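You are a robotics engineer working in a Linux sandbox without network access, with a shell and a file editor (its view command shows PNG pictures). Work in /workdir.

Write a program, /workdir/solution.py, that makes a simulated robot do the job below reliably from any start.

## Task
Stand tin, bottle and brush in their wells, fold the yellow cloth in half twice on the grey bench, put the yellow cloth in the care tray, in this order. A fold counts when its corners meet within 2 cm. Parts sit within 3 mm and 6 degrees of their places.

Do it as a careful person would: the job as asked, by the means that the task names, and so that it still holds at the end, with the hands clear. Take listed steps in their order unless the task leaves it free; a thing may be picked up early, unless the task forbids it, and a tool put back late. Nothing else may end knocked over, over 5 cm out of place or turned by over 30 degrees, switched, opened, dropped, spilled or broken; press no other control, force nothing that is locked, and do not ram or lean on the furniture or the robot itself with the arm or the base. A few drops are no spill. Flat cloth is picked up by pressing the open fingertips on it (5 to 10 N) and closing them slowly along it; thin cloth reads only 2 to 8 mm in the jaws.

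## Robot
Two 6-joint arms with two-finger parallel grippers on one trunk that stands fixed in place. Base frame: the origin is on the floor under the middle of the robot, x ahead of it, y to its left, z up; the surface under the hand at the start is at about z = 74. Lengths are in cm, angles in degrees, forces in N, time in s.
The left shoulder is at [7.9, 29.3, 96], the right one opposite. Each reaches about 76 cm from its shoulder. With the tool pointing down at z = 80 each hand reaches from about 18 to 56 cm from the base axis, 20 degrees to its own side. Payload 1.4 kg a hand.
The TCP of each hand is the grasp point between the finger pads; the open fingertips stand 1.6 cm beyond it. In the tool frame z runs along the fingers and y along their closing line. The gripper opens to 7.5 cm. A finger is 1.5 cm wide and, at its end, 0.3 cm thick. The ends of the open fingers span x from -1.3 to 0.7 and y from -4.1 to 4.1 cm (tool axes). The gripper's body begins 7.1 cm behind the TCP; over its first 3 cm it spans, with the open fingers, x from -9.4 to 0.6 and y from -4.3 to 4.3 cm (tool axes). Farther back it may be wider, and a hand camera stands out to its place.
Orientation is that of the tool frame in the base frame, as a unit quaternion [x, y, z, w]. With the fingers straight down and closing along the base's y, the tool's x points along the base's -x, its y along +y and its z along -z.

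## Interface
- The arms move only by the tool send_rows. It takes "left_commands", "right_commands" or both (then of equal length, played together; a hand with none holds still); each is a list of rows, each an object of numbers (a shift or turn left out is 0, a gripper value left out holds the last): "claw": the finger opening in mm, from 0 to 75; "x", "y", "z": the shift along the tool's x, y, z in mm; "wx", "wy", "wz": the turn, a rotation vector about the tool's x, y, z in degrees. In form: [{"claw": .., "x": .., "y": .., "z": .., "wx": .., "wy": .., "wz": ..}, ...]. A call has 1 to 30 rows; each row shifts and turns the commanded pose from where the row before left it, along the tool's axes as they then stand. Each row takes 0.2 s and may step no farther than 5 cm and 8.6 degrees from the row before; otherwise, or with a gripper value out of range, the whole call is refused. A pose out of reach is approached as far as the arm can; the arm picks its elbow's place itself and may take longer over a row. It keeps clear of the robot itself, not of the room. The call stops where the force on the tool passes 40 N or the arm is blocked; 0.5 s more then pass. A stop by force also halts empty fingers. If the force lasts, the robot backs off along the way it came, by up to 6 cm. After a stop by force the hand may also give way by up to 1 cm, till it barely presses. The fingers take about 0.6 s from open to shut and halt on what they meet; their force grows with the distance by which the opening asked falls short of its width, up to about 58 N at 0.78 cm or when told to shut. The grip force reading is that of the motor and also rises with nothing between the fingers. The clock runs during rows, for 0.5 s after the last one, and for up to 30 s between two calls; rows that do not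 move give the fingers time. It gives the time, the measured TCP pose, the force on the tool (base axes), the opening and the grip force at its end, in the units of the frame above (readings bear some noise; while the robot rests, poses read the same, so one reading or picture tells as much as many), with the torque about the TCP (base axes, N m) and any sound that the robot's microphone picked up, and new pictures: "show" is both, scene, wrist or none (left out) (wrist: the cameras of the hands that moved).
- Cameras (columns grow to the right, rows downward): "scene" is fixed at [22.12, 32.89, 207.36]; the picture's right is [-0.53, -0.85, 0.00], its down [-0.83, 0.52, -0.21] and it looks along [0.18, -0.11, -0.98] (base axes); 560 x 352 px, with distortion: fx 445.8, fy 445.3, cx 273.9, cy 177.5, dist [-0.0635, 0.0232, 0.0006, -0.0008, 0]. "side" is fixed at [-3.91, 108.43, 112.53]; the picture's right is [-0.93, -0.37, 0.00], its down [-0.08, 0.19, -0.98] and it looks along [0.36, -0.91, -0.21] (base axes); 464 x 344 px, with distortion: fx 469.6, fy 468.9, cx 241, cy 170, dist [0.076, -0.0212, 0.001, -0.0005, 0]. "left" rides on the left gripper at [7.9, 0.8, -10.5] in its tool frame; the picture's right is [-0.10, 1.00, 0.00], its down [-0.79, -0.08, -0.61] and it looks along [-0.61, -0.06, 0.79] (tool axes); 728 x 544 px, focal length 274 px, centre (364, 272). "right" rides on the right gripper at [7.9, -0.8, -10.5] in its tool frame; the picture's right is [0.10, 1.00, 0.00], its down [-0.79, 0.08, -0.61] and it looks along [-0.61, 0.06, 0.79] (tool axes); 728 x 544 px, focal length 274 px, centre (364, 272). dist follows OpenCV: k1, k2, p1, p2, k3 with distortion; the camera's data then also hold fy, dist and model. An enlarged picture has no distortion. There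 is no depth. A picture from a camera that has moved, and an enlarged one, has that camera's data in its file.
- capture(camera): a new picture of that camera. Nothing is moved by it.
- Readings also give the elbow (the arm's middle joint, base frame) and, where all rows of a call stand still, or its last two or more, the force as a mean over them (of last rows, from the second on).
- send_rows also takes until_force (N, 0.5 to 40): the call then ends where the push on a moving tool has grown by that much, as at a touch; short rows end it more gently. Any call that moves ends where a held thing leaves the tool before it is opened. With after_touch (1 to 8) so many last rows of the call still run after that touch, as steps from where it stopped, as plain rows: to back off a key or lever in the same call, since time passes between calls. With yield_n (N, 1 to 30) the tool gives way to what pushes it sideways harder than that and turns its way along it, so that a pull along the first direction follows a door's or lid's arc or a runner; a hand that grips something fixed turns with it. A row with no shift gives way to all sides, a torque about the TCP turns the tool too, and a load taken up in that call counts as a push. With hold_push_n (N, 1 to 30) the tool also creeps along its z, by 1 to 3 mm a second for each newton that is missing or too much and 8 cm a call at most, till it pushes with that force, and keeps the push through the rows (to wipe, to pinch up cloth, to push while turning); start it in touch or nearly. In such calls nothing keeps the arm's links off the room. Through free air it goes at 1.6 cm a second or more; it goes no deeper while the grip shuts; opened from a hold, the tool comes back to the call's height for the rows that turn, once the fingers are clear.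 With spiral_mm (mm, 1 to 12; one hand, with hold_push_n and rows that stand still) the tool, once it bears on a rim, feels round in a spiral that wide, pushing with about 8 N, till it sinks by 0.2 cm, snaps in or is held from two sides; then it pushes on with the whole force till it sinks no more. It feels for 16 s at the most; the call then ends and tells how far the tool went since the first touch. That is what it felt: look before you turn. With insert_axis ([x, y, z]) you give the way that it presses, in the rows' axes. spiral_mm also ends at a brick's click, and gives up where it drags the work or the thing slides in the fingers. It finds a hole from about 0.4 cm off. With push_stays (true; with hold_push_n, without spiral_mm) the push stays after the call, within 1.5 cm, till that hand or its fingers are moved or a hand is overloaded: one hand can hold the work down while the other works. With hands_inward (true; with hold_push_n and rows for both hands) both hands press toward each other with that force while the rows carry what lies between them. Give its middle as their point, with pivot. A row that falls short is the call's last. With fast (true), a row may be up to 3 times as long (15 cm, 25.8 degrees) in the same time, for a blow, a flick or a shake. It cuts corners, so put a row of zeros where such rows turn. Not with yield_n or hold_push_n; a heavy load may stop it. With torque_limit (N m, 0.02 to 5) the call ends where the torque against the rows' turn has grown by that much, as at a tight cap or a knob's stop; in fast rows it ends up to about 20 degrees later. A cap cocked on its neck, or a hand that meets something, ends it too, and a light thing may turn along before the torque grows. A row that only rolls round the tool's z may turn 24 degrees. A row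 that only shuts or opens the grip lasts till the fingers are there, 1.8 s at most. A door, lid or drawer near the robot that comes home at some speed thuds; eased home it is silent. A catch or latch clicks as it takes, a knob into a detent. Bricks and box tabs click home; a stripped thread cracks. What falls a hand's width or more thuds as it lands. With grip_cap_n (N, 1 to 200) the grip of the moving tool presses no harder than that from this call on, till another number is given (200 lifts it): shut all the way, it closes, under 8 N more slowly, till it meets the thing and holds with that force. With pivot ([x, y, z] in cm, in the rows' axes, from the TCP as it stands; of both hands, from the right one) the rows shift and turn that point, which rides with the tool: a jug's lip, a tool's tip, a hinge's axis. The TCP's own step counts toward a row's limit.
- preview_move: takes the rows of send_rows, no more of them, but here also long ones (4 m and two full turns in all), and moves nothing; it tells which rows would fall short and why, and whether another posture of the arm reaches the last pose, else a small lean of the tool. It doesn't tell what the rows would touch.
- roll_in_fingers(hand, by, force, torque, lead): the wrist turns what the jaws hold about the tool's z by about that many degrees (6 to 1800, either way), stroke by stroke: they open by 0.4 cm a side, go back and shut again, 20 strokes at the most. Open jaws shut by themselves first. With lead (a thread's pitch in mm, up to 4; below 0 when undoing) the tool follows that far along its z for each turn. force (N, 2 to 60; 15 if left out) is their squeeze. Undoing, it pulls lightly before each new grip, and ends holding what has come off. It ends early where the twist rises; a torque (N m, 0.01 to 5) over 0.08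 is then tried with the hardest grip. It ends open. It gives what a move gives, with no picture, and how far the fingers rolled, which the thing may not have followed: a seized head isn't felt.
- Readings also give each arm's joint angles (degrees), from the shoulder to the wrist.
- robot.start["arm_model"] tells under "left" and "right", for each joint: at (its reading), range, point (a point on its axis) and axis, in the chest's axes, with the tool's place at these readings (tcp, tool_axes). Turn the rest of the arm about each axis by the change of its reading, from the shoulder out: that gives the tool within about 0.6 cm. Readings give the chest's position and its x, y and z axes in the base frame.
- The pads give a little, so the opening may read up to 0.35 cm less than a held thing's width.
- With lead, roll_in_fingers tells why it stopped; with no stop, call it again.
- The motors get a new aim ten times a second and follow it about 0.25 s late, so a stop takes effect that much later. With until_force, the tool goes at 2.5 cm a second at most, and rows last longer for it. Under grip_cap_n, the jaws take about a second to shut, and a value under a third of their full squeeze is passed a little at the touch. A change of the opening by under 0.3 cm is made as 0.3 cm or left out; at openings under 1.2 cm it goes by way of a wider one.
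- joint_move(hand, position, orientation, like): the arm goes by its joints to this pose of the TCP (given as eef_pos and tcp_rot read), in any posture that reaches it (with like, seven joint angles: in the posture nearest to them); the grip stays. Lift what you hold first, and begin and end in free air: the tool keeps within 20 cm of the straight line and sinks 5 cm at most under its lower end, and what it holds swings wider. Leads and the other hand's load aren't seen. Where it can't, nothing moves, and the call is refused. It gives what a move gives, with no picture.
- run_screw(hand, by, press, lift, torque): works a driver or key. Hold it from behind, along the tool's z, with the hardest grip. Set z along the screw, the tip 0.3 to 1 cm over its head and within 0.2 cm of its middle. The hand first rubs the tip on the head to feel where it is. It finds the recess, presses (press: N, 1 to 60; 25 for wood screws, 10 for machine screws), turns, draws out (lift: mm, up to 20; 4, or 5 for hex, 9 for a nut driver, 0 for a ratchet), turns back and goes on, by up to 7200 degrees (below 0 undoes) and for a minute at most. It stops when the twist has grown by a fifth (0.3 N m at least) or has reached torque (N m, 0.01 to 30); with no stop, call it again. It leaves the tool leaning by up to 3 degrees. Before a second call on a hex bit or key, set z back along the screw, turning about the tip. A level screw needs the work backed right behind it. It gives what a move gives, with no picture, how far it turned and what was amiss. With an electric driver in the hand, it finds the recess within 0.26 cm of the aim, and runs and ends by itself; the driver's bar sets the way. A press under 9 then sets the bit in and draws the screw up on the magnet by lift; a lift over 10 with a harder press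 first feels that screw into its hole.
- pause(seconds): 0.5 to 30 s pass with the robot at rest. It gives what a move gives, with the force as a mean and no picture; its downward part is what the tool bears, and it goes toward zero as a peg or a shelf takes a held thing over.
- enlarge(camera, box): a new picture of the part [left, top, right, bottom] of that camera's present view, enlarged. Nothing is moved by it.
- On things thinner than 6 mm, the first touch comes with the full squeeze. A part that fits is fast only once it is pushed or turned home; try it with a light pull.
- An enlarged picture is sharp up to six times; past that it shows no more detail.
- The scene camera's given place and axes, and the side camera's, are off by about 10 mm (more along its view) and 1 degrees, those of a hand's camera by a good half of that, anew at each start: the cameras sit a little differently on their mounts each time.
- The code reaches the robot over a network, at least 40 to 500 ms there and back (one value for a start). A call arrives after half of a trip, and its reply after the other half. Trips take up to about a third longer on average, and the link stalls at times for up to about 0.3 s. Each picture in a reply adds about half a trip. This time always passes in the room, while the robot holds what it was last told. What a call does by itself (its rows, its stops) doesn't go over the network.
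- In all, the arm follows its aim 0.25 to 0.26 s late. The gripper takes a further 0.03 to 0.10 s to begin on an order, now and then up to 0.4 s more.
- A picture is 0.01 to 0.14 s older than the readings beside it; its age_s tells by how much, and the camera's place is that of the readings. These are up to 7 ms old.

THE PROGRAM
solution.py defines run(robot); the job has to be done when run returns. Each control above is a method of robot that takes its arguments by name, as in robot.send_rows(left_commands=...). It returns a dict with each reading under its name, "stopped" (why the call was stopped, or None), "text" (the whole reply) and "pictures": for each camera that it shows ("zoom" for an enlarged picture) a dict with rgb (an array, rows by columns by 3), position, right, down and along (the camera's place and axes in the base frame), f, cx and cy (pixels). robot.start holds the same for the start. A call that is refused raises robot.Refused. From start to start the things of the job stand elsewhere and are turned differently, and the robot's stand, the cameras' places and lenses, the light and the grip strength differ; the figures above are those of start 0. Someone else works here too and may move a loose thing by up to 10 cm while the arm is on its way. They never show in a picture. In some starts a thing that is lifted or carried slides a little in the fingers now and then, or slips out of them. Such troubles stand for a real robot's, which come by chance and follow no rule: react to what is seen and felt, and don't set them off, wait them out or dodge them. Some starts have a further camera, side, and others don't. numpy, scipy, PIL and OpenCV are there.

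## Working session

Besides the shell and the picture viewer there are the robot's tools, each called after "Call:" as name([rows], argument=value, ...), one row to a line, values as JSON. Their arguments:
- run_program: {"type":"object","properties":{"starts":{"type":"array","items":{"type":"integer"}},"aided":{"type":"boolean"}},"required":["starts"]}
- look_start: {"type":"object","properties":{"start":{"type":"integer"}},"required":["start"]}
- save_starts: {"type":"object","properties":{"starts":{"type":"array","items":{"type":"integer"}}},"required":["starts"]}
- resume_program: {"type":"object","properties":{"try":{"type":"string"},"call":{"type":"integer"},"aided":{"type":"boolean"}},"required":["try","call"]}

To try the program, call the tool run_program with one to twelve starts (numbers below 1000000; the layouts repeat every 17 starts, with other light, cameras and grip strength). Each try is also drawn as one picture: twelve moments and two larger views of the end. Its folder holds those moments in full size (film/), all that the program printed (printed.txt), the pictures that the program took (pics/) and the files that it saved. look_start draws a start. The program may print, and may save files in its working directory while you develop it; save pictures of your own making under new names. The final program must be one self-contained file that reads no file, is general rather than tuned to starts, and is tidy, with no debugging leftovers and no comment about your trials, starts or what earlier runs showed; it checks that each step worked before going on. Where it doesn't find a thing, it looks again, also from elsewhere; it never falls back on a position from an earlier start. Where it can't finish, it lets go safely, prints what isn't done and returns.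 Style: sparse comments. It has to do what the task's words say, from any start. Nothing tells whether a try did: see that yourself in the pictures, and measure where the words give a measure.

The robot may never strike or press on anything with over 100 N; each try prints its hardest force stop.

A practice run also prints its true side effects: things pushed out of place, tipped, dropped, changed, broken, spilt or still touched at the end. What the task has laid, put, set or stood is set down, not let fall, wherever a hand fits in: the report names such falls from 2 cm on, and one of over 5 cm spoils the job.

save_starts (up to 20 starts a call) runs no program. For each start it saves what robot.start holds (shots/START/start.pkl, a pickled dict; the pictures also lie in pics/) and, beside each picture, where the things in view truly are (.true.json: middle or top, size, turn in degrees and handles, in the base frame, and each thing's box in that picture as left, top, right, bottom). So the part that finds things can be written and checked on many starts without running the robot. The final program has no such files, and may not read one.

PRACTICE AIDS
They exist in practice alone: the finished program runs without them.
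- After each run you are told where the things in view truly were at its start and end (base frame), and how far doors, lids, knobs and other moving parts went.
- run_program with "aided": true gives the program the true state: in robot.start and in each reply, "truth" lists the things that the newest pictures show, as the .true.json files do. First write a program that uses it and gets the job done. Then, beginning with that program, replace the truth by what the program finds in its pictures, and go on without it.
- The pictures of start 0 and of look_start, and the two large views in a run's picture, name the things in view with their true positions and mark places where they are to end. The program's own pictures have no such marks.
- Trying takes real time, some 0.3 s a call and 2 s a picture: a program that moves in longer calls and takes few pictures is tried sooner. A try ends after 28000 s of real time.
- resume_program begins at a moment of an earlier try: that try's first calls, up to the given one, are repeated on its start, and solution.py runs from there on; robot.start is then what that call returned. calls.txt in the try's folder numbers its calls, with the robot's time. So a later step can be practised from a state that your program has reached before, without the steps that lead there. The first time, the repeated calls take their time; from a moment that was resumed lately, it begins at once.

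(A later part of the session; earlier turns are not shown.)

```bash
cd /workdir && cat src/c_tray.py src/d_arm.py
```

```text
# ---------------------------------------------------------------- the tray

TRAY_HALF, TRAY_TOP, TRAY_FLOOR, WELL_WALL = (10.5, 18.0), 2.4, 0.6, 0.49
TIN_WELL, BOTTLE_WELL, BRUSH_WELL, CLOTH_BAY = (5.73, -10.53), (-4.0, -14.03), (-4.0, -7.41), (0.0, 7.2)
TO_BROWN, TO_PALE = (1.0, -1.0, 0.0), (-0.25, 0.35, 0.35)


def tray_edges(eye):
    model = [wall_outline(rectangle(TRAY_HALF, 0.8), 0, TRAY_TOP, eye, TO_PALE)]
    for outside in (0, 1):
        wall = outside * WELL_WALL
        for (points, normals), top in ((circle(2.89 + wall, 40, TIN_WELL), 1.33),
                                       (circle(1.68 + wall, 28, BOTTLE_WELL), 1.5),
                                       (rectangle((4.62 + wall, 1.72 + wall), 0.6, BRUSH_WELL), 1.3)):
            model.append(wall_outline((points, normals * (2 * outside - 1)), TRAY_FLOOR, top, eye, TO_BROWN))
    return np.concatenate(model)


def tray_pattern():
    """Points on and around the tray, with the weights of brown and of green at each."""
    grid = np.mgrid[-12.5:12.6:1.0, -20.5:20.6:1.0].reshape(2, -1).T
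    inside = (np.abs(grid) < TRAY_HALF).all(1)
    rims = np.concatenate([circle(3.15, 20, TIN_WELL)[0], circle(1.95, 12, BOTTLE_WELL)[0],
                           rectangle((4.85, 1.95), 1.0, BRUSH_WELL)[0]])
    points = np.r_[np.c_[grid, np.full(len(grid), 1.5)], np.c_[rims, np.full(len(rims), 1.3)]]
    return (points, np.r_[np.where(inside, 1.0, -3.0), np.zeros(len(rims))],
            np.r_[np.zeros(len(grid)), np.full(len(rims), 2.0)])


def tray_merit(view):
    """A function that tells how well a pose of the tray suits the colours in the view."""
    points, brown_weight, green_weight = tray_pattern()
    brown, green = is_brown(view.rgb), is_green(view.rgb)

    def merit(pose):
        pixels = view.pixels(points, pose)
        seen = view.shows(pixels)
        column, row = np.rint(pixels[seen]).astype(int).T
        return brown_weight[seen] @ brown[row, column] + green_weight[seen] @ green[row, column]

    return merit


def align_tray(view, guess, pivot, doubt):
    """A rough pose of the tray, by a narrowing search around the guess."""
    merit, best = tray_merit(view), np.zeros(6)
    scatter = np.random.default_rng(0).normal(size=(5, 400, 6)) * doubt
    for scale, changes in zip((1.0, 0.6, 0.35, 0.2, 0.12), scatter):
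        best = max(best + scale * np.r_[np.zeros((1, 6)), changes],
                   key=lambda change: merit(guess @ about(pivot, change)) - 2 * norm(change / doubt) ** 2)
    return guess @ about(pivot, best)


def search_tray(view):
    """The tray's rough pose, from a view of the whole bench."""
    plan = Plan(view, (15, -65), (85, 45), BENCH + 1.5, 0.5)
    brown = (is_brown(plan.rgb) & plan.seen).astype(np.float32)
    grid = np.moveaxis(np.mgrid[-24:24.1:0.5, -24:24.1:0.5], 0, -1)
    poses = []
    for yaw in range(-90, 90, 3):
        beyond = (np.abs(grid @ turn([0, 0, yaw])[:2, :2]) - TRAY_HALF).max(-1)
        pattern = np.where(beyond < 0, 1, np.where(beyond < 2.5, -2, 0)).astype(np.float32)
        match = cv2.filter2D(brown, -1, pattern, borderType=cv2.BORDER_CONSTANT)
        place = plan.place(*np.unravel_index(match.argmax(), match.shape))
        poses += [flat(*place, yaw), flat(*place, yaw + 180)]
    return max(poses, key=tray_merit(view))


# ---------------------------------------------------------------- the arms

FINGERTIP = np.array([0.1, 0.0, 1.6])
FINGER_BACK = np.array([[0.65, 0.31, 1.3], [0.64, 0.74, -1.1], [0.65, 2.355, -5.0]])
FINGER_FRONT = np.array([[-0.74, 0, 1.3], [-1.98, 0, -0.2], [-3.12, 0, -2.2], [-4.03, 0, -3.6]])
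FINGER_END = np.array([[0.64, 0.1, 1.6], [0.64, 0.2, 1.6]])
MOUNT_DOUBT = np.array([0.5, 0.5, 0.5, 0.35, 0.35, 0.9])


def finger_edges(opening):
    model = []
    for side in (-1, 1):
        mirror = np.array([1, side, 1])
        for line, outward, count in ((FINGER_BACK, (0, 1, 0), 9), (FINGER_FRONT, (0, -1, 0), 4), (FINGER_END, UP, 4)):
            line = (line + [0, opening / 2, 0]) * mirror
            for start, end in zip(line, line[1:]):
                points = np.linspace(start, end, count + 2)[1:-1]
                model.append(edges(points, unit(end - start), outward * mirror, (0.15, 0.15, 0.15)))
    return np.concatenate(model)


def hand_blocks(opening):
    """Convex pieces that cover the gripper, in the tool's frame."""
    blocks = [np.array([[x, y, z] for x in (-9.5, 0.9) for y in (-6.3, 6.3) for z in (-5.4, -14)])]
    tip = [[0.85, -0.15, 1.8], [0.85, 0.5, 1.8], [-0.8, -0.15, 1.8], [-0.8, 0.5, 1.8]]
    waist = [[0.85, -0.15, -1.1], [0.85, 0.95, -1.1], [-2.8, -0.15, -1.1], [-2.8, 0.95, -1.1]]
    root = [[0.85, -0.15, -6.0], [0.85, 3.0, -6.0], [-6.2, -0.15, -6.0], [-6.2, 3.0, -6.0]]
    for piece in (tip + waist, waist + root):
        blocks += [(np.array(piece) + [0, opening / 2, 0]) * [1, side, 1] for side in (-1, 1)]
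    return blocks


class Arm:
    """One arm's geometry, and how its true pose differs from the pose that it reads."""

    # Joint offsets, the base's turn and shift, and the camera's turn and shift on its mount.
    USUAL = np.r_[np.zeros(6), 0.1, -0.7, 0.1, 0, 0, -0.2, np.zeros(6)]
    DOUBT = np.r_[0.5, 0.6, 0.6, 4.0, 2.0, 3.0, 0.25, 0.6, 1.5, 3.0, 3.0, 0.6]
    PLAY = np.array([0.15, 0.15, 0.15, 0.2, 0.2, 0.2])
    SAG = np.array([0, 0, 0, 0.07, 0.1, 0])
    # How far each joint stays behind its aim by friction.
    LAG = np.array([0.15, 1.1, 0.65, 0.55, 0.65, 0.5])

    def __init__(self, name, start):
        self.name, self.side = name, 1.0 if name == "left" else -1.0
        self.foot = np.array(start["arm_model"][name]["point"][0]) + start["chest position"]
        self.shoulder_height = start["arm_model"][name]["point"][1][2] + start["chest position"][2]
        self.update(start)
        self.restart(self.read)
        self.mount = inverse(self.read) @ stated_pose(start["pictures"][name])
        self.errors = self.USUAL.copy()
        self.mount_guess, self.mount_weight = np.zeros(6), np.diag(1 / MOUNT_DOUBT)
        self.sightings = []

    def update(self, reply):
        self.read = frame(Rotation.from_quat(reply[self.name + "_tcp_rot"]).as_matrix(), reply[self.name + "_eef_pos"])
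        self.opening = reply[self.name + "_grip_width"]
        self.force = np.array(reply[self.name + "_ft_force"])
        self.torque = np.array(reply[self.name + "_ft_torque"])

    def restart(self, read):
        """Takes the robot's aim to be this pose. The goal is where the reading is meant to be."""
        self.aim, self.goal, self.lead = read, read, np.zeros(6)

    def joints(self, pose):
        """The six joints' angles, axes and places for a tool pose as read."""
        wrist, along = apply(pose, [-4.43, 0, -16.6]), pose[:3, 2]
        swing = bearing(wrist - self.foot)
        ahead, across = np.r_[heading(swing), 0], np.r_[heading(swing + 90), 0]
        nose = unit(np.cross(along, across))
        knuckle = wrist + 7.4 * np.cross(nose, across)
        shoulder = np.r_[self.foot[:2] + 2.0 * ahead[:2], self.shoulder_height]
        out, up = (knuckle - shoulder) @ ahead, knuckle[2] - shoulder[2]
        bend = np.arccos(np.clip((out ** 2 + up ** 2 - 26.4 ** 2 - 25.22 ** 2) / (2 * 26.4 * 25.22), -1, 1))
        lift = np.arctan2(out, up) - np.arctan2(25.22 * np.sin(bend), 26.4 + 25.22 * np.cos(bend))
        elbow = shoulder + 26.4 * (np.sin(lift) * ahead + np.cos(lift) * UP)
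        pitch = np.arctan2(-nose[2], nose @ ahead) + np.pi - lift - bend
        roll = np.arctan2(-pose[:3, 0] @ np.cross(nose, along), -pose[:3, 0] @ nose)
        angles = np.degrees([np.radians(swing), lift, bend, pitch, np.arcsin(along @ across), roll])
        angles += [0, 0, 13.76, -13.76, 0, 0]
        return angles, [UP, across, across, across, nose, -along], [self.foot, shoulder, elbow, knuckle, wrist, wrist]

    def angles(self, pose):
        return self.joints(pose)[0]

    def turned(self, pose, angles, sag=np.zeros(6)):
        """The pose after the joints have turned by these angles, and given way to the hand's weight."""
        _, axes, places = self.joints(pose)
        weight, total = apply(pose, [-4.2, 0, -12.5]), np.eye(4)
        for axis, place, angle, give in zip(axes, places, angles, sag):
            lever = weight - place
            total = total @ about(place, np.r_[axis * (angle + give * (lever[0] * axis[1] - lever[1] * axis[0])), 0, 0, 0])
        return total @ pose

    def as_true(self, read, errors):
        return about(self.foot, errors[6:12]) @ self.turned(read, errors[:6], self.SAG)

    @property
    def pose(self):
        return self.as_true(self.read, self.errors)

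    @property
    def camera_on_tool(self):
        return self.mount @ about(np.zeros(3), self.errors[12:])

    def as_read(self, pose):
        read = pose
        for _ in range(3):
            read = read @ inverse(self.as_true(read, self.errors)) @ pose
        return read

    def reaches(self, pose, margin=1.0):
        swing, lift, bend, pitch, yaw, roll = self.angles(self.as_read(pose))
        return (22 + 14 * margin < bend < 174 - 6 * margin and abs(pitch) < 87 - 5 * margin
                and abs(roll) < 116 - 8 * margin and abs(yaw) < 60 and lift > -40 and abs(swing) < 100)

    def aim_for(self, pose):
        """The aim that brings the tool on to this true pose, each joint being led against its friction."""
        read = self.as_read(pose)
        self.lead = np.clip(self.lead + 4 * (self.angles(read) - self.angles(self.goal)), -self.LAG, self.LAG)
        self.goal = read
        return self.turned(read, self.lead)

    def corrected_aim(self):
        """The aim that takes out what each joint still misses of the goal."""
        miss = self.angles(self.goal) - self.angles(self.read)
        way = np.sign(miss)
        lead = way * np.clip(way * (self.lead + miss), 0.6 * self.LAG, self.LAG + 1.0)
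        self.lead = np.where(np.abs(miss) > 0.1, lead, self.lead)
        return self.turned(self.goal, self.lead)

    def miss(self):
        """How far the tool is from its goal, in cm and in degrees."""
        change = change_of(self.read[:3, 3], self.goal @ inverse(self.read))
        return norm(change[3:]), norm(change[:3])

    def row_to(self, aim):
        step = inverse(self.aim) @ aim
        share = min(1.0, 4.9 / max(norm(step[:3, 3]), 1e-9), 8.5 / max(norm(turn_vector(step[:3, :3])), 1e-9))
        step = between(np.eye(4), step, share)
        self.aim = self.aim @ step
        values = np.r_[10 * step[:3, 3], turn_vector(step[:3, :3])]
        return dict(zip(("x", "y", "z", "wx", "wy", "wz"), values.round(4).tolist()))

    def toward(self, place):
        return bearing(np.asarray(place)[:2] - self.foot[:2])

    def fit_fingers(self, view, opening):
        """Finds the camera's place on its mount from the outline of the fingers."""
        view.pose = np.eye(4)
        model, pivot = finger_edges(opening), self.mount[:3, 3]
        fits = []
        for x, y, z in np.mgrid[-0.5:0.6:0.5, -0.5:0.6:0.5, -1.4:1.5:1.4].reshape(3, -1).T:
            guess = inverse(self.mount @ frame(place=[x, y, z]))
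            fits.append(Fit(view, guess, lambda eye: model, [0.6] * 3 + [1.0] * 3, (14, 9, 6, 4, 3, 3), pivot))
        best = max(fits, key=lambda fit: fit.hits)
        if best.share < 0.6:
            return False
        self.mount_guess = change_of(np.zeros(3), inverse(self.mount) @ inverse(best.pose))
        self.mount_weight = np.diag(1 / np.array([0.2, 0.3, 0.3, 0.06, 0.06, 0.08]))
        self.calibrate()
        return True

    def add_sighting(self, read, camera, fit, guess, pivot):
        """Notes where a fit of the tray puts the camera at this reading."""
        _, axes, places = self.joints(read)
        to_tray = inverse(guess)
        play = np.array([change_of(pivot, to_tray @ about(place, np.r_[axis * angle, 0, 0, 0]) @ guess)
                         for axis, place, angle in zip(axes, places, self.PLAY)])
        spread = np.linalg.inv(fit.information + 1e-3 * np.eye(6)) + play.T @ play + 0.03 ** 2 * np.eye(6)
        self.sightings.append((read, camera, guess, pivot, np.linalg.cholesky(np.linalg.inv(spread)).T))
        self.calibrate()

    def calibrate(self):
        def misses(errors):
            on_tool = self.mount @ about(np.zeros(3), errors[12:])
            out = [(errors - self.USUAL)[:12] / self.DOUBT, self.mount_weight @ (errors[12:] - self.mount_guess)]
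            for read, camera, tray, pivot, weight in self.sightings[:6] + self.sightings[6:][-6:]:
                expected = self.as_true(read, errors) @ on_tool
                out.append(weight @ change_of(pivot, inverse(tray) @ expected @ inverse(camera) @ tray))
            return np.concatenate(out)

        self.errors = least_squares(misses, self.errors, loss="soft_l1", f_scale=2.5, max_nfev=4).x


def stated_pose(picture):
    axes = np.array([picture["right"], picture["down"], picture["along"]], float).T
    return frame(nearest_rotation(axes), picture["position"])
```

```bash
cd /workdir && cat src/e_rig.py src/f_cloth.py
```

```text
# ---------------------------------------------------------------- moving and looking

class Rig:
    """The robot, moved along paths of true poses."""

    def __init__(self, robot):
        self.robot = robot
        self.arms = self.left, self.right = Arm("left", robot.start), Arm("right", robot.start)
        self.tray = self.overhead = None

    def note(self, reply):
        for arm in self.arms:
            arm.update(reply)

    def play(self, aims, openings=None, **options):
        """Sends the arms through their aims and openings, row by row. Returns why it stopped, or None."""
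        for first in range(0, len(next(iter(aims.values()))), 30):
            commands = {}
            for arm, poses in aims.items():
                rows = [arm.row_to(pose) for pose in poses[first:first + 30]]
                for row, opening in zip(rows, (openings or {}).get(arm, [])[first:]):
                    row["claw"] = round(10 * float(opening), 2)
                commands[arm.name + "_commands"] = rows
            reply = self.robot.send_rows(**commands, **options)
            self.note(reply)
            if reply["stopped"]:
                for arm in aims:
                    arm.restart(arm.read)
                return reply["stopped"]
        return None

    def move(self, paths, step=3.0, rest=3, opening=None, **options):
        """Moves the arms in step along straight lines through their lists of poses."""
        aims = {arm: [] for arm in paths}
        last = {arm: arm.as_true(arm.goal, arm.errors) for arm in paths}
        for poses in zip(*paths.values()):
            changes = [inverse(last[arm]) @ pose for arm, pose in zip(paths, poses)]
            count = max(max(norm(c[:3, 3]) / step, norm(turn_vector(c[:3, :3])) / 6.5) for c in changes)
            for arm, pose in zip(paths, poses):
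                shares = np.linspace(0, 1, int(count) + 2)[1:]
                aims[arm] += [arm.aim_for(between(last[arm], pose, share)) for share in shares]
                last[arm] = pose
        aims = {arm: poses + poses[-1:] * rest for arm, poses in aims.items()}
        return self.play(aims, None if opening is None else {arm: [opening] for arm in paths}, **options)

    def settle(self, arms, near=0.15, level=0.35, tries=4):
        """Brings the tools to their goals, to so many cm and degrees."""
        for _ in range(tries):
            off = [arm for arm in arms if (np.array(arm.miss()) > (near, level)).any()]
            if not off or self.play({arm: [arm.corrected_aim()] * 3 for arm in off}):
                break

    def grip(self, arms, openings, **options):
        """Sets the fingers to these openings, one after the other."""
        return self.play({arm: [arm.aim] * len(openings) for arm in arms}, {arm: openings for arm in arms}, **options)

    def jump(self, arm, pose):
        """Goes through free air by the joints, which also makes the robot's aim known."""
        read = arm.as_read(pose)
        swing, lift, bend, pitch, yaw, roll = arm.angles(read)
        like = [-arm.side * swing, lift, 0.0, bend, pitch, 90 + arm.side * yaw, arm.side * roll]
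        self.note(self.robot.joint_move(hand=arm.name, position=read[:3, 3].tolist(), like=[float(a) for a in like],
                                        orientation=Rotation.from_matrix(read[:3, :3]).as_quat().tolist()))
        arm.restart(read)
        self.play({arm: [read] * 2})

    def look(self, arm):
        view = View(self.robot.capture(camera=arm.name)["pictures"][arm.name], arm.pose @ arm.camera_on_tool)
        for block in hand_blocks(arm.opening):
            view.hide(block, arm.pose)
        return view

    def overview(self, middle, half):
        """An enlarged view, from the scene camera, of the bench around a place."""
        picture, pose = self.overhead
        whole = View(picture, pose)
        around = whole.pixels(middle + half * np.c_[heading(np.arange(0, 360, 30)).T, np.zeros(12)])
        box = np.r_[np.clip(around.min(0), 0, whole.size - 20), np.clip(around.max(0), 20, whole.size)]
        return View(self.robot.enlarge(camera="scene", box=[int(v) for v in box])["pictures"]["zoom"], pose)

    def sight_tray(self, arm, view):
        """Calibrates the arm on the tray in this view, and corrects the view's pose."""
        eye = apply(inverse(self.tray), view.pose[:3, 3])
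        doubt = np.array([4.0, 4.0, 4.0, 2.5, 2.5, 1.2]) / (1 + len(arm.sightings[:5]))
        guess = self.tray if len(arm.sightings) > 4 else align_tray(view, self.tray, eye, doubt)
        fit = Fit(view, guess, tray_edges, [2, 2, 2, 1, 1, 1], (12, 8, 5, 3, 3), eye)
        if fit.hits < 120 or fit.share < 0.45:
            return False
        view.pose = self.tray @ inverse(fit.pose) @ view.pose
        arm.add_sighting(arm.read, view.pose, fit, self.tray, eye)
        return True


def within_reach(arm, place, yaw, lean, roll=0.0):
    """The pose nearest to this one that the arm reaches, by leaning more or else staying short."""
    inward = unit(np.r_[arm.foot[:2] - place[:2], 0])
    for short in np.arange(0, 40, 2.0):
        for extra in np.arange(0, max(36 - lean, 1), 5.0):
            pose = pointing(place + short * inward, yaw, lean + extra) @ frame(turn([roll, 0, 0]))
            if arm.reaches(pose):
                return pose
    raise Unfinished("no pose within the %s arm's reach" % arm.name)


def park(rig, arm):
    swing = 70 if arm is rig.left else -35
    pose = pointing(np.r_[arm.foot[:2] + 23 * heading(swing), BENCH + 22], swing, 10)
    if norm(arm.pose[:3, 3] - pose[:3, 3]) > 4:
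        rig.jump(arm, pose)


def locate_tray(rig):
    for attempt in range(3):
        picture = rig.robot.capture(camera="scene")["pictures"]["scene"]
        matrix = np.array([[picture["f"], 0, picture["cx"]], [0, picture.get("fy", picture["f"]), picture["cy"]], [0, 0, 1]])
        square = np.array([matrix[0], [0, picture["f"], picture["cy"]], matrix[2]])
        straight = cv2.undistort(np.asarray(picture["rgb"]), matrix, np.array(picture.get("dist", np.zeros(5))), None, square)
        view = View(dict(picture, rgb=straight), stated_pose(picture))
        fit = Fit(view, search_tray(view), tray_edges, [1, 1, 3, 1, 1, 1], (5, 4, 3, 2, 2))
        if fit.share > 0.3:
            rig.tray = flat(*fit.pose[:2, 3], bearing(fit.pose[:3, 0]))
            rig.overhead = picture, rig.tray @ inverse(fit.pose) @ view.pose
            return
        for arm in rig.arms:
            park(rig, arm)
    raise Unfinished("the tray was not found")


# Poses for calibration: the tool's place from the tray's middle, its yaw, lean and roll.
SURVEY = {
    "right": [(-8, -5, 20, 10, 25, 0), (-5, -12, 15, 65, 15, 8), (4, -6, 15, 5, 25, -8), (-6, 4, 15, -35, 20, 0),
              (-12, -8, 14, 15, 35, 0), (0, -6, 14, -10, 0, 0), (-4, -6, 17, 40, 30, -6), (-8, -2, 15, -15, 20, 8)],
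    "left": [(-6, 8, 20, -55, 30, 0), (-12, 10, 14, -30, 35, 8), (2, 12, 14, -100, 25, -8), (-14, -2, 15, 0, 25, 0),
             (-2, 22, 12, -85, 30, 0), (-12, 16, 11, -10, 5, 0), (-6, 10, 16, -70, 30, 6), (-10, 6, 14, -20, 25, -6)],
}


def survey(rig, arm):
    """Calibrates an arm from pictures of the tray and of its own fingers."""
    brightest = None
    for x, y, height, yaw, lean, roll in SURVEY[arm.name]:
        rig.jump(arm, within_reach(arm, rig.tray[:3, 3] + [x, y, height], yaw, lean, roll))
        view = rig.look(arm)
        rig.sight_tray(arm, view)
        brightest = view.rgb if brightest is None else np.maximum(brightest, view.rgb)
        if len(arm.sightings) == 6:
            break
    if len(arm.sightings) < 4:
        raise Unfinished("the %s arm could not be calibrated" % arm.name)
    view.rgb, view.hidden = brightest, np.zeros_like(view.hidden)
    arm.fit_fingers(view, arm.opening)


# ---------------------------------------------------------------- seeing the cloth

def cloth_patches(view):
    """The outlines of the yellow patches on the bench, largest first, without their hidden parts."""
    mask = (is_yellow(view.rgb) & (view.hidden == 0)).astype(np.uint8)
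    contours = cv2.findContours(cv2.morphologyEx(mask, cv2.MORPH_OPEN, np.ones((3, 3), np.uint8)),
                                cv2.RETR_EXTERNAL, cv2.CHAIN_APPROX_NONE)[0]
    blocked = cv2.dilate(np.pad(view.hidden[1:-1, 1:-1], 1, constant_values=1), np.ones((5, 5), np.uint8))
    patches = []
    for pixels in (contour[:, 0] for contour in contours if len(contour) > 40):
        points = view.on_level(pixels, BENCH + 0.15)
        ahead = apply(inverse(view.pose), points)[:, 2] > 0
        if ahead.all() and (np.abs(np.median(points, 0)[:2] - (50, 8)) < (36, 48)).all():
            area = cv2.contourArea(points[:, :2].astype(np.float32))
            patches.append((area, points[blocked[pixels[:, 1], pixels[:, 0]] == 0] * [1, 1, 0] + BENCH * UP))
    return [points for area, points in sorted(patches, key=lambda patch: -patch[0]) if area > 2]


def cloth_outline(view):
    points = np.concatenate(cloth_patches(view) + [np.zeros((0, 3))])
    return points[np.unique(np.rint(points / 0.15), axis=0, return_index=True)[1]]


def fit_side(outline, start, end, width):
    """The straight part of an outline near a line, as a point and a direction, or None."""
    middle, along = (start + end) / 2, unit(end - start)
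    across = np.cross(UP, along)
    run, off = (outline - middle) @ along, (outline - middle) @ across
    near = (np.abs(run) < norm(end - start) / 2) & (np.abs(off) < width)
    run, off = run[near], off[near]
    if len(run) < 12:
        return None
    slopes, offsets = np.mgrid[-0.3:0.31:0.02, -width:width:0.1].reshape(2, -1)
    votes = np.maximum(1 - ((off - slopes[:, None] * run - offsets[:, None]) / 0.35) ** 2, 0).sum(1)
    best = (votes * (1 - np.abs(slopes))).argmax()
    close = np.abs(off - slopes[best] * run - offsets[best]) < 0.4
    if close.sum() < 12 or np.ptp(run[close]) < 2:
        return None
    slope, offset = np.polyfit(run[close], off[close], 1)
    return middle + offset * across, unit(along + slope * across)


def crossing(first, second):
    (point, along), (other, way) = first, second
    return point + along * np.cross(other - point, way)[2] / np.cross(along, way)[2]


def fit_corner(outline, corner, ways, width=2.5, reach=8.0):
    """The outline's corner near this one, whose sides leave it in these two directions, or None."""
    for width in (width, 1.0):
        sides = [fit_side(outline, corner + 0.5 * way, corner + reach * way, width) for way in ways]
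        if any(side is None for side in sides):
            return None
        corner, ways = crossing(*sides), [way for _, way in sides]
    return corner


def cloth_corners(outline):
    """The corners of a four-sided outline: near left, near right, far right, far left."""
    box = cv2.boxPoints(cv2.minAreaRect(outline[:, :2].astype(np.float32))).astype(float)
    box = np.c_[box, np.full(4, BENCH)][np.argsort([(bearing(corner - box.mean(0)) - 90) % 360 for corner in box])]
    sides = [fit_side(outline, start, end, 2.0) or (start, unit(end - start))
             for start, end in zip(box, np.roll(box, -1, 0))]
    return np.array([crossing(sides[k - 1], sides[k]) for k in range(4)])


def find_cloth(rig, middle, half):
    for arm in rig.arms:
        park(rig, arm)
    for middle, half in ((middle, half), (np.array([50, 10, BENCH]), 55)):
        patches = cloth_patches(rig.overview(middle, half))
        if patches:
            return cloth_corners(patches[0])
    raise Unfinished("the cloth was not found")
```

```bash
cd /workdir && cat dev/dbg.py dev/cl1.py dev/cl2.py dev/x6.py; cat dev/sum.sh dev/pick.py dev/mont.py
```

```text
# ---- development aids
import pickle as _pk, time as _time
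np.set_printoptions(precision=2, suppress=True, linewidth=220)
_T0 = _time.time()
def LOG(*a):
    with open('dbg.txt', 'a') as f: print(*a, file=f)
class Spy:
    def __init__(s, robot):
        s.r = robot; s.start = robot.start; s.Refused = robot.Refused; s.n = 0; s.truth = {t['name']: t for t in robot.start.get('truth', [])}; s.clock = 0
    def __getattr__(s, name):
        def call(**kw):
            t = _time.time(); r = getattr(s.r, name)(**kw); s.n += 1; s.last = r
            for x in r.get('truth', []): s.truth[x['name']] = x
            s.clock = r.get('clock', s.clock)
            hs = [h for h in ('left', 'right') if h + '_commands' in kw or kw.get('hand') == h]
            LOG('  #%d %s t=%.1f real=%.1f' % (s.n, name, s.clock, _time.time() - t), {k: (len(v) if k.endswith('commands') else v) for k, v in kw.items() if k not in ('position', 'orientation', 'like')},
                *['%s p=%s F=%s T=%s w=%.2f g=%.0f' % (h[0], r[h + '_eef_pos'], r[h + '_ft_force'], r[h + '_ft_torque'], r[h + '_grip_width'], r[h + '_gripper_force']) for h in hs], r.get('stopped') or '')
            return r
        return call
_add = Arm.add_sighting
def _add2(self, read, camera, fit, guess, pivot):
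    e = self.as_true(read, self.errors) @ self.camera_on_tool
    tcp = self.as_true(read, self.errors)[:3, 3]
    LOG('sighting', self.name, len(self.sightings), 'hits', fit.hits, 'share %.2f' % fit.share, 'predicted miss', change_of(tcp, camera @ inverse(e)))
    _add(self, read, camera, fit, guess, pivot)
Arm.add_sighting = _add2
def TW(rig):
    O = np.array(rig.robot.truth['care tray']['top']) + [0, -7.2, -0.6]
    return rig.tray @ inverse(flat(O[0], O[1]))
def true_corners(rig):
    return apply(TW(rig), rig.robot.truth['yellow cloth']['own_corners'])
def zoom(rig, cam, P, half):
    P = apply(inverse(TW(rig)), P)
    if cam not in rig.robot.start['pictures']: return
    p = rig.robot.start['pictures'][cam]; q = np.array([p['right'], p['down'], p['along']]) @ (np.array(P) - p['position'])
    u = q[:2] / q[2] * p['f'] + [p['cx'], p['cy']]; H, W = p['rgb'].shape[:2]; a = half * p['f'] / q[2]; c = a * H / W
    u = np.clip(u, [a, c], [W - a, H - c])
    return rig.robot.enlarge(camera=cam, box=[int(u[0] - a), int(u[1] - c), int(u[0] + a), int(u[1] + c)])
def tips(arm):
    return apply(arm.pose, [[0.1, s * (arm.opening / 2 + 0.15), 1.6] for s in (-1, 1)])
def setup(robot, arms='rl'):
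    robot = Spy(robot); rig = Rig(robot)
    locate_tray(rig)
    park(rig, rig.left)
    for arm in (rig.right, rig.left):
        if arm.name[0] in arms: survey(rig, arm)
        if arm is rig.right: park(rig, arm)
    return rig
def tip_pose(point, rotation):
    return frame(rotation, np.asarray(point) - rotation @ FINGERTIP)
def tip_of(P): return apply(P, FINGERTIP)
def upright(yaw, lean=0): return pointing([0, 0, 0], yaw, lean)[:3, :3]
def level_rotation(arm, point, line):
    for lean in (0, 5, -5, 10, -10, 15, -15, 20, -20, 25, -25, 30):
        for yaw in sorted((line + 90, line - 90), key=lambda y: abs(wrap(y - arm.toward(point)))):
            if all(arm.reaches(tip_pose(point + [0, 0, h], upright(yaw, lean))) for h in (-0.5, 4)): return upright(yaw, lean), yaw
    raise Unfinished('reach')
def carried(arm, R0, point):
    for lean in np.arange(0, 50, 2.5):
        P = tip_pose(point, turn(-lean * np.r_[heading(arm.toward(point) + 90), 0]) @ R0)
        if arm.reaches(P): return P
    raise Unfinished('reach2 %s %s' % (arm.name, point))
def scoop_pose(arm, edge, inw, S):
    mid = edge + S['rise'] / 2 * UP + (S['depth'] - S['gap']) / 2 * inw
    R, yaw = level_rotation(arm, mid, bearing(inw))
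    return tip_pose(mid, turn(np.degrees(S['rise'] / (S['depth'] + S['gap'])) * np.cross(inw, UP)) @ R), yaw
def resync(arm):
    arm.aim, arm.goal = arm.turned(arm.read, arm.lead), arm.read
def take(rig, arm, edge, inw, S, side=None, tries=3, blind=False):
    """side: direction along the edge from the corner, if edge is inset from a corner"""
    W = S['depth'] + S['gap']; S = dict(S)
    for attempt in range(tries):
        P, yaw = scoop_pose(arm, edge, inw, S)
        if norm(arm.pose[:3, 3] - P[:3, 3]) > 15:
            rig.jump(arm, carried(arm, P[:3, :3], tip_of(P) + 13 * UP))
        rig.move({arm: [shifted(P, 3 * UP)]}, opening=W)
        if not blind:
            out = cloth_outline(rig.look(arm)); e = np.cross(inw, UP)
            line = fit_side(out, edge - 6 * e, edge + 6 * e, 3.0)
            if line is None: raise Unfinished('edge not seen')
            new = line[0]; inw = unit(np.cross(UP, line[1]) + inw)
            if side is not None:
                c = fit_corner(out, new - S['inset'] * side, [side, inw])
                if c is not None: new = line[0] + ((c - line[0]) @ line[1]) * line[1] + S['inset'] * side
            LOG('edge', arm.name, new - edge); edge = new
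            P, yaw = scoop_pose(arm, edge, inw, S)
        rig.move({arm: [shifted(P, 1.4 * UP)]}); rig.settle([arm], 0.2, 0.5, 3)
        rig.move({arm: [shifted(P, -0.1 * UP)]}, step=0.6, rest=1)
        rig.play({arm: [arm.aim] * 4}, hold_push_n=S.get('force', 6), show='wrist'); t = tips(arm); t = t[np.argsort(t @ inw)]
        LOG('tips down', arm.name, 'z %.2f rise %.2f off %.2f' % (t[0, 2], t[1, 2] - t[0, 2], (tip_of(arm.pose) - tip_of(P)) @ inw))
        base = shifted(P, -0.1 * UP); w0 = arm.opening
        for k in range(3):
            ws = list(np.arange(arm.opening - 0.35, 1.25, -0.35)) + [0]
            aims = [arm.aim_for(shifted(base, S['follow'] * (w0 - w) / 2 * inw)) for w in ws] if S['follow'] else [arm.aim] * len(ws)
            if not rig.play({arm: aims + aims[-1:] * 3}, {arm: ws}, hold_push_n=S.get('force', 6), show='wrist'): break
            base = shifted(arm.pose, -S['follow'] * (w0 - arm.opening) / 2 * inw)
        LOG('tips shut', arm.name, 'w', arm.opening, 'moved %.2f' % ((tip_of(arm.pose) - tip_of(P)) @ inw))
        rig.move({arm: [shifted(arm.as_true(arm.goal, arm.errors), 3.5 * UP)]}, step=1.0, show='wrist'); resync(arm)
        LOG('TAKE', arm.name, attempt, S, 'w', arm.opening)
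        if arm.opening >= S.get('least', 0.11): return yaw - bearing(inw), edge, inw
        rig.grip([arm], [W])
        edge = np.r_[tip_of(arm.pose)[:2], BENCH]
    raise Unfinished('no grip')
def release(rig, ways, wipe=4.0, height=0.9, W=4.0):
    arms = list(ways)
    rig.settle(arms, 0.25, 1.0, 2)
    rig.grip(arms, [1.5, 2.5, W], show='wrist')
    rig.move({a: [carried(a, a.pose[:3, :3], np.r_[tip_of(a.pose)[:2], 0] + k * d + [0, 0, h]) for k, h in ((wipe, BENCH + height), (wipe + 1, BENCH + 8))] for a, d in ways.items()}, step=1.0, show='wrist')
def truth(rig, tag, side=True):
    C = true_corners(rig); zoom(rig, 'side' if side else 'scene', C.mean(0), 20 if side else 25); C = true_corners(rig); LOG(tag, C.ravel()); return C
def ordered(rig):
    C = true_corners(rig); return np.argsort([(bearing(c - C.mean(0)) - 90) % 360 for c in C])
def fold1(rig, V):
    L, R = rig.left, rig.right
    K = find_cloth(rig, np.array([48, 22, BENCH]), 40); rig.o = ordered(rig); C = true_corners(rig)[rig.o]; LOG('corners seen - true', (K - C)[:, :2].ravel())
    e = unit(K[1] - K[0]); inw = np.cross(UP, e); S = V['one']; inset = S['inset']
    yaws = {}
    yaws[L], pl, _ = take(rig, L, K[0] + inset * e, inw, S, e)
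    yaws[R], pr, _ = take(rig, R, K[1] - inset * e, inw, S, -e)
    size = norm(K[1] - K[0]); span = size - 2 * inset
    edge = rig.tray[0, 3] - 24.5; X = min(max(edge + 19, 46), K[2:, 0].mean() - 4); Y = max(rig.tray[1, 3] + 18 + 5, 0) + size / 2
    R0 = {a: upright(yaws[a]) for a in (L, R)}
    at = lambda a, x, h: carried(a, R0[a], np.array([x, Y + a.side * span / 2, BENCH + h]))
    rig.move({a: [at(a, X - 27 + 1.5, 6), at(a, X - 27 + 11, 12)] for a in (L, R)}, step=1.5)
    C = truth(rig, 'dragged')[rig.o]
    far = {}
    for a, i in ((L, 3), (R, 2)):
        c = fit_corner(cloth_outline(rig.look(a)), np.array([X, Y + a.side * size / 2, BENCH]), [np.array([-1., 0, 0]), np.array([0, -a.side, 0])], 4.5, 10)
        if c is None: raise Unfinished('far corner')
        far[a] = c; LOG('far seen - true', a.name, (c - C[i])[:2])
    e = unit(far[R] - far[L]); inw = np.cross(UP, e)
    R0 = {a: turn([0, 0, bearing(inw)]) @ R0[a] for a in (L, R)}
    end = {a: far[a] + a.side * inset * e - (S['depth'] - V.get('over', 0)) * inw for a in (L, R)}
    rig.move({a: [carried(a, R0[a], end[a] - k * inw + [0, 0, h]) for k, h in ((10, 11), (5, 6.5), (1.5, 3), (0, 1.3))] for a in (L, R)}, step=1.5)
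    truth(rig, 'down')
    release(rig, {a: inw for a in (L, R)}, V.get('wipe', 4.0), V.get('wipeh', 0.7))
    C2 = truth(rig, 'fold1')[rig.o]
    LOG('GAPS1', np.array([((C2[n] - C2[f]) @ inw, (C2[n] - C2[f]) @ e, C2[n, 2] - BENCH) for n, f in ((0, 3), (1, 2))]).ravel(), 'lower moved', (C2[2:].mean(0) - C[2:].mean(0))[:2])
    return C2[2:].mean(0) - 7 * inw
def gaps2(rig, tag, inw, e):
    C = truth(rig, tag)[rig.o]; ref = C[3]
    LOG('GAPS_' + tag, np.array([((C[i] - ref) @ inw, (C[i] - ref) @ e, C[i, 2] - BENCH) for i in (0, 1, 2)]).ravel(), 'max %.1f' % max(norm(a - b) for a in C for b in C))
    return C
def fold2(rig, V, middle):
    L = rig.left; K = find_cloth(rig, middle, 24); S = V['two']
    e = unit(K[2] - K[3]); inw = np.cross(UP, e); H = V['H']
    if S.get('centre'):
        yaw, p, way = take(rig, L, K.mean(0), -e, S, tries=1, blind=True)
        truth(rig, 'lift2'); R0 = upright(yaw + bearing(-e)); p0 = np.r_[tip_of(L.pose)[:2], BENCH]
        rig.move({L: [carried(L, R0, p0 + k * e + h * UP) for k, h in ((-2, 10), (-4, 17))]}, step=1.5, show='wrist'); truth(rig, 'top2')
        rig.move({L: [carried(L, R0, p0 + k * e + h * UP) for k, h in ((0, 11), (6, 5), (11, 1.5))]}, step=1.5); truth(rig, 'down2')
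        release(rig, {L: e}, 3, 3, 4.0)
    else:
        yaw, p, way = take(rig, L, (K[1] + K[2]) / 2 + V.get('along', 0) * inw, -e, S, tries=2)
        truth(rig, 'lift2')
        p0 = np.r_[tip_of(L.pose)[:2], BENCH]; end = p + ((K[0] + K[3]) - (K[1] + K[2])) / 2 + S['depth'] * e
        R0 = upright(yaw + bearing(-e))
        rig.move({L: [carried(L, R0, p0 + k * (end - p0) + [0, 0, h]) for k, h in ((0.2, min(H, 7)), (0.5, H))]}, step=1.5, show='wrist')
        truth(rig, 'top2')
        rig.move({L: [carried(L, R0, p0 + k * (end - p0) + [0, 0, h]) for k, h in ((0.8, min(H, 7)), (0.95, 3.5), (1, 1.8))]}, step=1.5)
        truth(rig, 'down2')
        release(rig, {L: -e}, 4.5, 1.2, 5.0)
    C = gaps2(rig, 'fold2', inw, e)
    return C.mean(0) + 7 * (e - inw), inw, e
def carry(rig, V, middle, inw, e):
    L, R = rig.left, rig.right; S = V['four']
    K = find_cloth(rig, middle, 18); e = unit(K[1] + K[2] - K[0] - K[3]); p = (K[1] + K[2]) / 2
    if norm(p[:2] - R.foot[:2]) > 55:
        yaw, p, way = take(rig, L, p, -e, S, tries=2); truth(rig, 'lift4')
        end = np.array([min(p[0], 40), rig.tray[1, 3] + 18 + 4.5 + S['depth'], BENCH]); R0 = upright(yaw + 90)
        rig.move({L: [carried(L, R0, end + k) for k in ([0, 2, 2.5], [0, 0, 1.6])]}, step=1.5, show='wrist')
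        release(rig, {L: e}, 1.0, 3, 4.0); gaps2(rig, 'moved', inw, e)
        K = find_cloth(rig, end + [0, 4, 0], 18); e = unit(K[1] + K[2] - K[0] - K[3]); p = (K[1] + K[2]) / 2
    yaw, p, way = take(rig, R, p, -e, S, tries=2); truth(rig, 'lift4')
    R0 = upright(yaw + 90); end = apply(rig.tray, [0, 7.2 - 7.5 + S['depth'] - 0.5, 0]); gate = apply(rig.tray, [0, 19, 0])
    p0 = np.r_[tip_of(R.pose)[:2], BENCH]; h = V.get('H4', 8)
    rig.move({R: [carried(R, R0, q) for q in (p0 + h * UP, gate + h * UP, (gate + end) / 2 + h * UP)]}, step=1.5, show='wrist')
    truth(rig, 'top4')
    rig.move({R: [carried(R, R0, end + [0, k, hh]) for k, hh in ((2, 4.5), (0, 2.4))]}, step=1.5, show='wrist')
    rig.grip([R], [1.5, 3, 4], show='wrist')
    rig.move({R: [carried(R, R0, end + [0, -0.5, 12])]}, step=1.5, show='wrist')
    C = gaps2(rig, 'tray', inw, e); LOG('in tray', apply(inverse(rig.tray), C).ravel())
    park(rig, R); truth(rig, 'tray', False)
KEYS = [(28.5, 45.5), (37, 31), (38.0, 37.8), (37, 33), (37.5, 35.1), (38, 27), (34, 36), (37, 25), (33, 30), (34.3, 29.8), (38, 41), (40, 28), (24.7, 28.8), (33, 44), (32, 34), (34, 38), (42, 27)]
def layout(robot):
    c = np.array([t for t in robot.start['truth'] if t['name'] == 'yellow cloth'][0]['own_corners'][0][:2])
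    return int(np.argmin(np.linalg.norm(np.array(KEYS) - c, axis=1)))
def level_pose(arm, point, line, least=0):
    for lean in [l for l in (0, 5, -5, 10, -10, 15, -15, 20, -20, 25, -25, 30, 35) if not least or l >= least]:
        for yaw in sorted((line + 90, line - 90), key=lambda y: abs(wrap(y - arm.toward(point)))):
            if all(arm.reaches(tip_pose(point + [0, 0, h], upright(yaw, lean))) for h in (-0.5, 6)): return tip_pose(point, upright(yaw, lean))
    raise Unfinished('reach %s %s' % (arm.name, point))
def approach(rig, poses, opening, height):
    for a, P in poses.items():
        if norm(a.pose[:3, 3] - P[:3, 3]) > 15 or norm(turn_vector(a.pose[:3, :3].T @ P[:3, :3])) > 60:
            rig.jump(a, carried(a, P[:3, :3], tip_of(P) + 14 * UP))
    rig.move({a: [shifted(P, height * UP)] for a, P in poses.items()}, opening=opening)
def press(rig, poses, force):
    rig.move({a: [shifted(P, 1.4 * UP)] for a, P in poses.items()}); rig.settle(list(poses), 0.15, 0.5, 3)
    rig.move({a: [shifted(P, -0.1 * UP)] for a, P in poses.items()}, step=0.6, rest=1)
    rig.play({a: [a.aim] * 5 for a in poses}, hold_push_n=force)
def rise(rig, arms, height, **kw):
    rig.move({a: [shifted(a.as_true(a.goal, a.errors), height * UP)] for a in arms}, step=1.0, **kw)
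    for a in arms: resync(a)
def shut(rig, arms, force, slow=False):
    for k in range(3):
        ws = list(np.arange(max(a.opening for a in arms) - 0.35, 1.25, -0.35)) + [0]
        aims = {a: [a.aim @ frame(place=[0.002 * (i % 2 == 0 and not slow), 0, 0]) for i in range(len(ws))] + [a.aim] * 3 for a in arms}
        if not rig.play(aims, {a: ws for a in arms}, hold_push_n=force, show='wrist'): break
def slide(rig, V):
    L, R = rig.left, rig.right
    K = find_cloth(rig, np.array([48, 22, BENCH]), 40); rig.o = ordered(rig); C0 = true_corners(rig)[rig.o]
    e = unit(K[1] - K[0]); inw = np.cross(UP, e); size = norm(K[1] - K[0]); ins = 2.5
    edge = rig.tray[0, 3] - 24.5; X = max(edge + 0.5, 26) + ins; Y = max(rig.tray[1, 3] + 18 + 3, -4) + size / 2
    start = {L: K[0] + ins * (e + inw), R: K[1] + ins * (inw - e)}
    end = {a: np.array([X, Y + a.side * (size / 2 - ins + 0.2), BENCH]) for a in (L, R)}
    R0 = {a: carried(a, upright(a.toward(start[a]), 10), max(start[a], end[a], key=lambda p: norm(p - a.foot)))[:3, :3] for a in (L, R)}
    poses = {a: carried(a, R0[a], start[a]) for a in (L, R)}
    approach(rig, poses, 0, 3); press(rig, poses, V['push'])
    LOG('slide down', [tip_of(a.pose)[2] for a in (L, R)], L.force, R.force)
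    rig.move({a: [carried(a, R0[a], end[a] - 0.1 * UP)] for a in (L, R)}, step=1.0, hold_push_n=V['push'], show='wrist')
    LOG('slide end', [tip_of(a.pose) - end[a] for a in (L, R)], L.force, R.force)
    rise(rig, (L, R), 6)
    C = truth(rig, 'slid')[rig.o]
    LOG('SLID', 'wanted', (end[L] - start[L])[:2], (end[R] - start[R])[:2], 'got', (C - C0)[:2, :2].ravel(), 'sides', np.linalg.norm(C - np.roll(C, 1, 0), axis=1))
    return np.array([[X - ins + dx, Y + dy * size / 2, BENCH] for dx, dy in ((0, 1), (0, -1), (size, -1), (size, 1))])
def seen_corners(rig, arm, K, which, width=3.0):
    out = cloth_outline(rig.look(arm)); K = K.copy()
    for i in which:
        c = fit_corner(out, K[i], [unit(K[(i + 1) % 4] - K[i]), unit(K[i - 1] - K[i])], width, 7)
        if c is None: raise Unfinished('corner %d %s' % (i, arm.name))
        K[i] = c
    LOG('seen - true', arm.name, (K - true_corners(rig)[rig.o])[list(which), :2].ravel())
    return K
def lay(rig, R0, end, way, V, top=17.5, slope=1.4, roll=0):
    arms = list(R0); run = slope * (top - 1.3)
    tilt = lambda k: turn(k * roll * np.cross(UP, way))
    rig.move({a: [carried(a, R0[a], np.r_[tip_of(a.pose)[:2], BENCH + 10]), carried(a, R0[a], np.r_[tip_of(a.pose)[:2], BENCH + top]), carried(a, R0[a], end[a] - run * way + top * UP)] for a in arms}, step=1.5, rest=5, show='wrist')
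    truth(rig, 'hanging')
    rig.move({a: [carried(a, tilt(k) @ R0[a], end[a] + (1 - k) * (top * UP - run * way) + k * 1.3 * UP) for k in (0.3, 0.6, 0.8, 1)] for a in arms}, step=1.5)
    truth(rig, 'down')
def fold1c(rig, V, K):
    L, R = rig.left, rig.right; W = V['W1']; inset = V['inset']
    def plan(K):
        mids = {L: (K[0] + K[3]) / 2, R: (K[1] + K[2]) / 2}; e = unit(mids[R] - mids[L])
        return {a: level_pose(a, mids[a] + a.side * inset * e + 0.1 * UP, bearing(e) + 90, 15) for a in (L, R)}, e
    approach(rig, plan(K)[0], W, 6)
    K = seen_corners(rig, L, K, (0, 3)); K = seen_corners(rig, R, K, (1, 2))
    poses, e = plan(K); inw = np.cross(UP, e); C0 = true_corners(rig)[rig.o]
    press(rig, poses, V['force'])
    for a in (L, R):
        t = tips(a); t = t[np.argsort(t @ inw)]; LOG('tips down', a.name, 'z %.2f rise %.2f off %.2f' % (t[0, 2], t[1, 2] - t[0, 2], (tip_of(a.pose) - tip_of(poses[a])) @ inw), a.force)
    shut(rig, (L, R), V['force'], V['slow']); C = true_corners(rig)[rig.o]
    LOG('GATHER1', W, (C - C0) @ inw, 'hands', np.array([(tip_of(a.pose) - tip_of(poses[a])) @ inw for a in (L, R)]), 'w', L.opening, R.opening)
    rise(rig, (L, R), 4); LOG('lifted', L.opening, R.opening)
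    if min(L.opening, R.opening) < 0.1: raise Unfinished('no grip')
    span = norm(K[1] - K[0] + K[2] - K[3]) / 2; edge = rig.tray[0, 3] - 24.5; Y = max(rig.tray[1, 3] + 18 + 3, -2) + span / 2
    X = max(edge + 2.5, 27) + W / 2
    R0 = {a: turn([0, 0, -bearing(inw)]) @ poses[a][:3, :3] for a in (L, R)}
    end = {a: np.array([X, Y + a.side * (span / 2 - inset + V['taut']), BENCH]) for a in (L, R)}; way = np.array([-1., 0, 0])
    lay(rig, R0, end, way, V, 18.5 - W / 2, 1.3, V['roll'])
    release(rig, {a: way for a in (L, R)}, V['wipe'], 1.8, 3.0)
    C2 = truth(rig, 'fold1')[rig.o]
    LOG('GAPS1', np.array([((C2[n] - C2[f])[0], (C2[n] - C2[f])[1], C2[n, 2] - BENCH, C2[f, 2] - BENCH) for n, f in ((0, 3), (1, 2))]).ravel())
    return C2.mean(0) - [7, 0, 0]
def gaps2(rig, tag, inw, e):
    C = truth(rig, tag)[rig.o]; ref = C.mean(0)
    LOG('GAPS_' + tag, np.array([((C[i] - ref) @ inw, (C[i] - ref) @ e, C[i, 2] - BENCH) for i in range(4)]).ravel().round(1), 'max %.1f' % max(norm(a - b) for a in C for b in C))
    return C
def fold2c(rig, V, middle):
    L = rig.left; K = find_cloth(rig, middle, 24); W = V['W2']
    def plan(K):
        e = unit(K[2] - K[3]); inw = np.cross(UP, e); far = (K[2] + K[3]) / 2
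        return level_pose(L, far + ((K.mean(0) - far) @ inw) * inw + 0.3 * UP, bearing(e)), e
    approach(rig, {L: plan(K)[0]}, W, 7)
    K = seen_corners(rig, L, K, (2, 3), 2.0); P, e = plan(K); inw = np.cross(UP, e); C0 = true_corners(rig)[rig.o]
    press(rig, {L: P}, V['force'])
    t = tips(L); t = t[np.argsort(t @ e)]; LOG('tips down', L.name, 'z %.2f rise %.2f off %.2f' % (t[0, 2], t[1, 2] - t[0, 2], (tip_of(L.pose) - tip_of(P)) @ e), L.force)
    shut(rig, (L,), V['force'], V['slow']); C = true_corners(rig)[rig.o]
    LOG('GATHER2', W, (C - C0) @ e, 'hand %.2f' % ((tip_of(L.pose) - tip_of(P)) @ e), 'w', L.opening)
    rise(rig, (L,), 4); LOG('lifted', L.opening)
    if L.opening < 0.1: raise Unfinished('no grip')
    R0 = {L: turn([0, 0, -bearing(inw)]) @ P[:3, :3]}; way = np.array([0, -1., 0])
    end = np.array([max(rig.tray[0, 3] - 24.5 + 10, 34), max(rig.tray[1, 3] + 18 + 4, -3) + W / 2, BENCH])
    lay(rig, R0, {L: end}, way, V, 18.5 - W / 2, 1.4)
    release(rig, {L: way}, V['wipe'], 2.4, 3.0)
    inw = np.array([1., 0, 0]); gaps2(rig, 'fold2', inw, way)
    return end - 5 * way, inw, way
def run(robot):
    k = layout(robot); rig = setup(robot)
    V = dict(push=(3, 5)[k % 2], W1=(4.5, 6.0, 7.4)[k % 3], W2=(5.5, 7.4)[k // 3 % 2], inset=4.0, force=6, slow=k >= 9, taut=0.2, roll=(0, 25)[k // 2 % 2], wipe=3.0,
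             four=dict(depth=(2.6, 3.4)[k % 2], gap=0.7, rise=0.6, follow=1))
    LOG('V', V)
    try:
        K = slide(rig, V)
        m = fold1c(rig, V, K)
        m, inw, e = fold2c(rig, V, m)
        carry(rig, V, m, inw, e)
    except (Unfinished, robot.Refused) as why:
        LOG('UNFINISHED', why)
#!/bin/bash
# sum.sh run pattern [starts]
r=$1; p=$2; shift; shift
ss="$@"; [ -z "$ss" ] && ss=$(ls -d runs/${r}_start* | sed 's/.*start//' | sort -n)
for s in $ss; do echo "== $s"; grep -E "$p" runs/${r}_start$s/dbg.txt | sed -e "s/  */ /g; s/'//g" | cut -c1-170; done
import sys,glob,subprocess,re,cv2,numpy as np
# usage: pick.py run starts camera indexes cols width [crop l,t,r,b]
run,starts,cam,idx,cols,w=sys.argv[1:7]; crop=[int(v) for v in sys.argv[7].split(',')] if len(sys.argv)>7 else None
ims=[]
for s in starts.split(','):
    f=sorted(glob.glob(f'runs/{run}_start{s}/pics/*_{cam}.png'))
    for i in idx.split(','):
        try: g=f[int(i)]
        except IndexError: g=f[-1]
        im=cv2.imread(g)
        if crop: im=im[crop[1]:crop[3],crop[0]:crop[2]]
        W=int(w); H=int(W*im.shape[0]/im.shape[1]) if not ims else ims[0].shape[0]
        im=cv2.resize(im,(W,H),interpolation=cv2.INTER_AREA if W<im.shape[1] else cv2.INTER_CUBIC)
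        cv2.putText(im,s+':'+g.split('/')[-1][:-4],(3,14),0,0.5,(255,0,255),1); ims.append(im)
c=int(cols); ims+=[ims[0]*0]*(-len(ims)%c)
cv2.imwrite('t.png',np.vstack([np.hstack(ims[i:i+c]) for i in range(0,len(ims),c)]))
import sys
from PIL import Image, ImageDraw
def mont(files,out,n=3,w=546,crop=None):
    ims=[Image.open(f).convert('RGB') for f in files]
    if crop: ims=[i.crop(crop) for i in ims]
    h=max(int(i.size[1]*w/i.size[0]) for i in ims)
    m=Image.new('RGB',(w*n,h*((len(ims)+n-1)//n)))
    for k,(i,f) in enumerate(zip(ims,files)):
        i=i.resize((w,int(i.size[1]*w/i.size[0])),Image.LANCZOS); ImageDraw.Draw(i).text((3,3),f.split('/')[-1][:-4],fill=(255,0,255))
        m.paste(i,((k%n)*w,(k//n)*h))
    m.save(out)
if __name__=='__main__':
    mont(sys.argv[4:],sys.argv[1],int(sys.argv[2]),int(sys.argv[3]))
```

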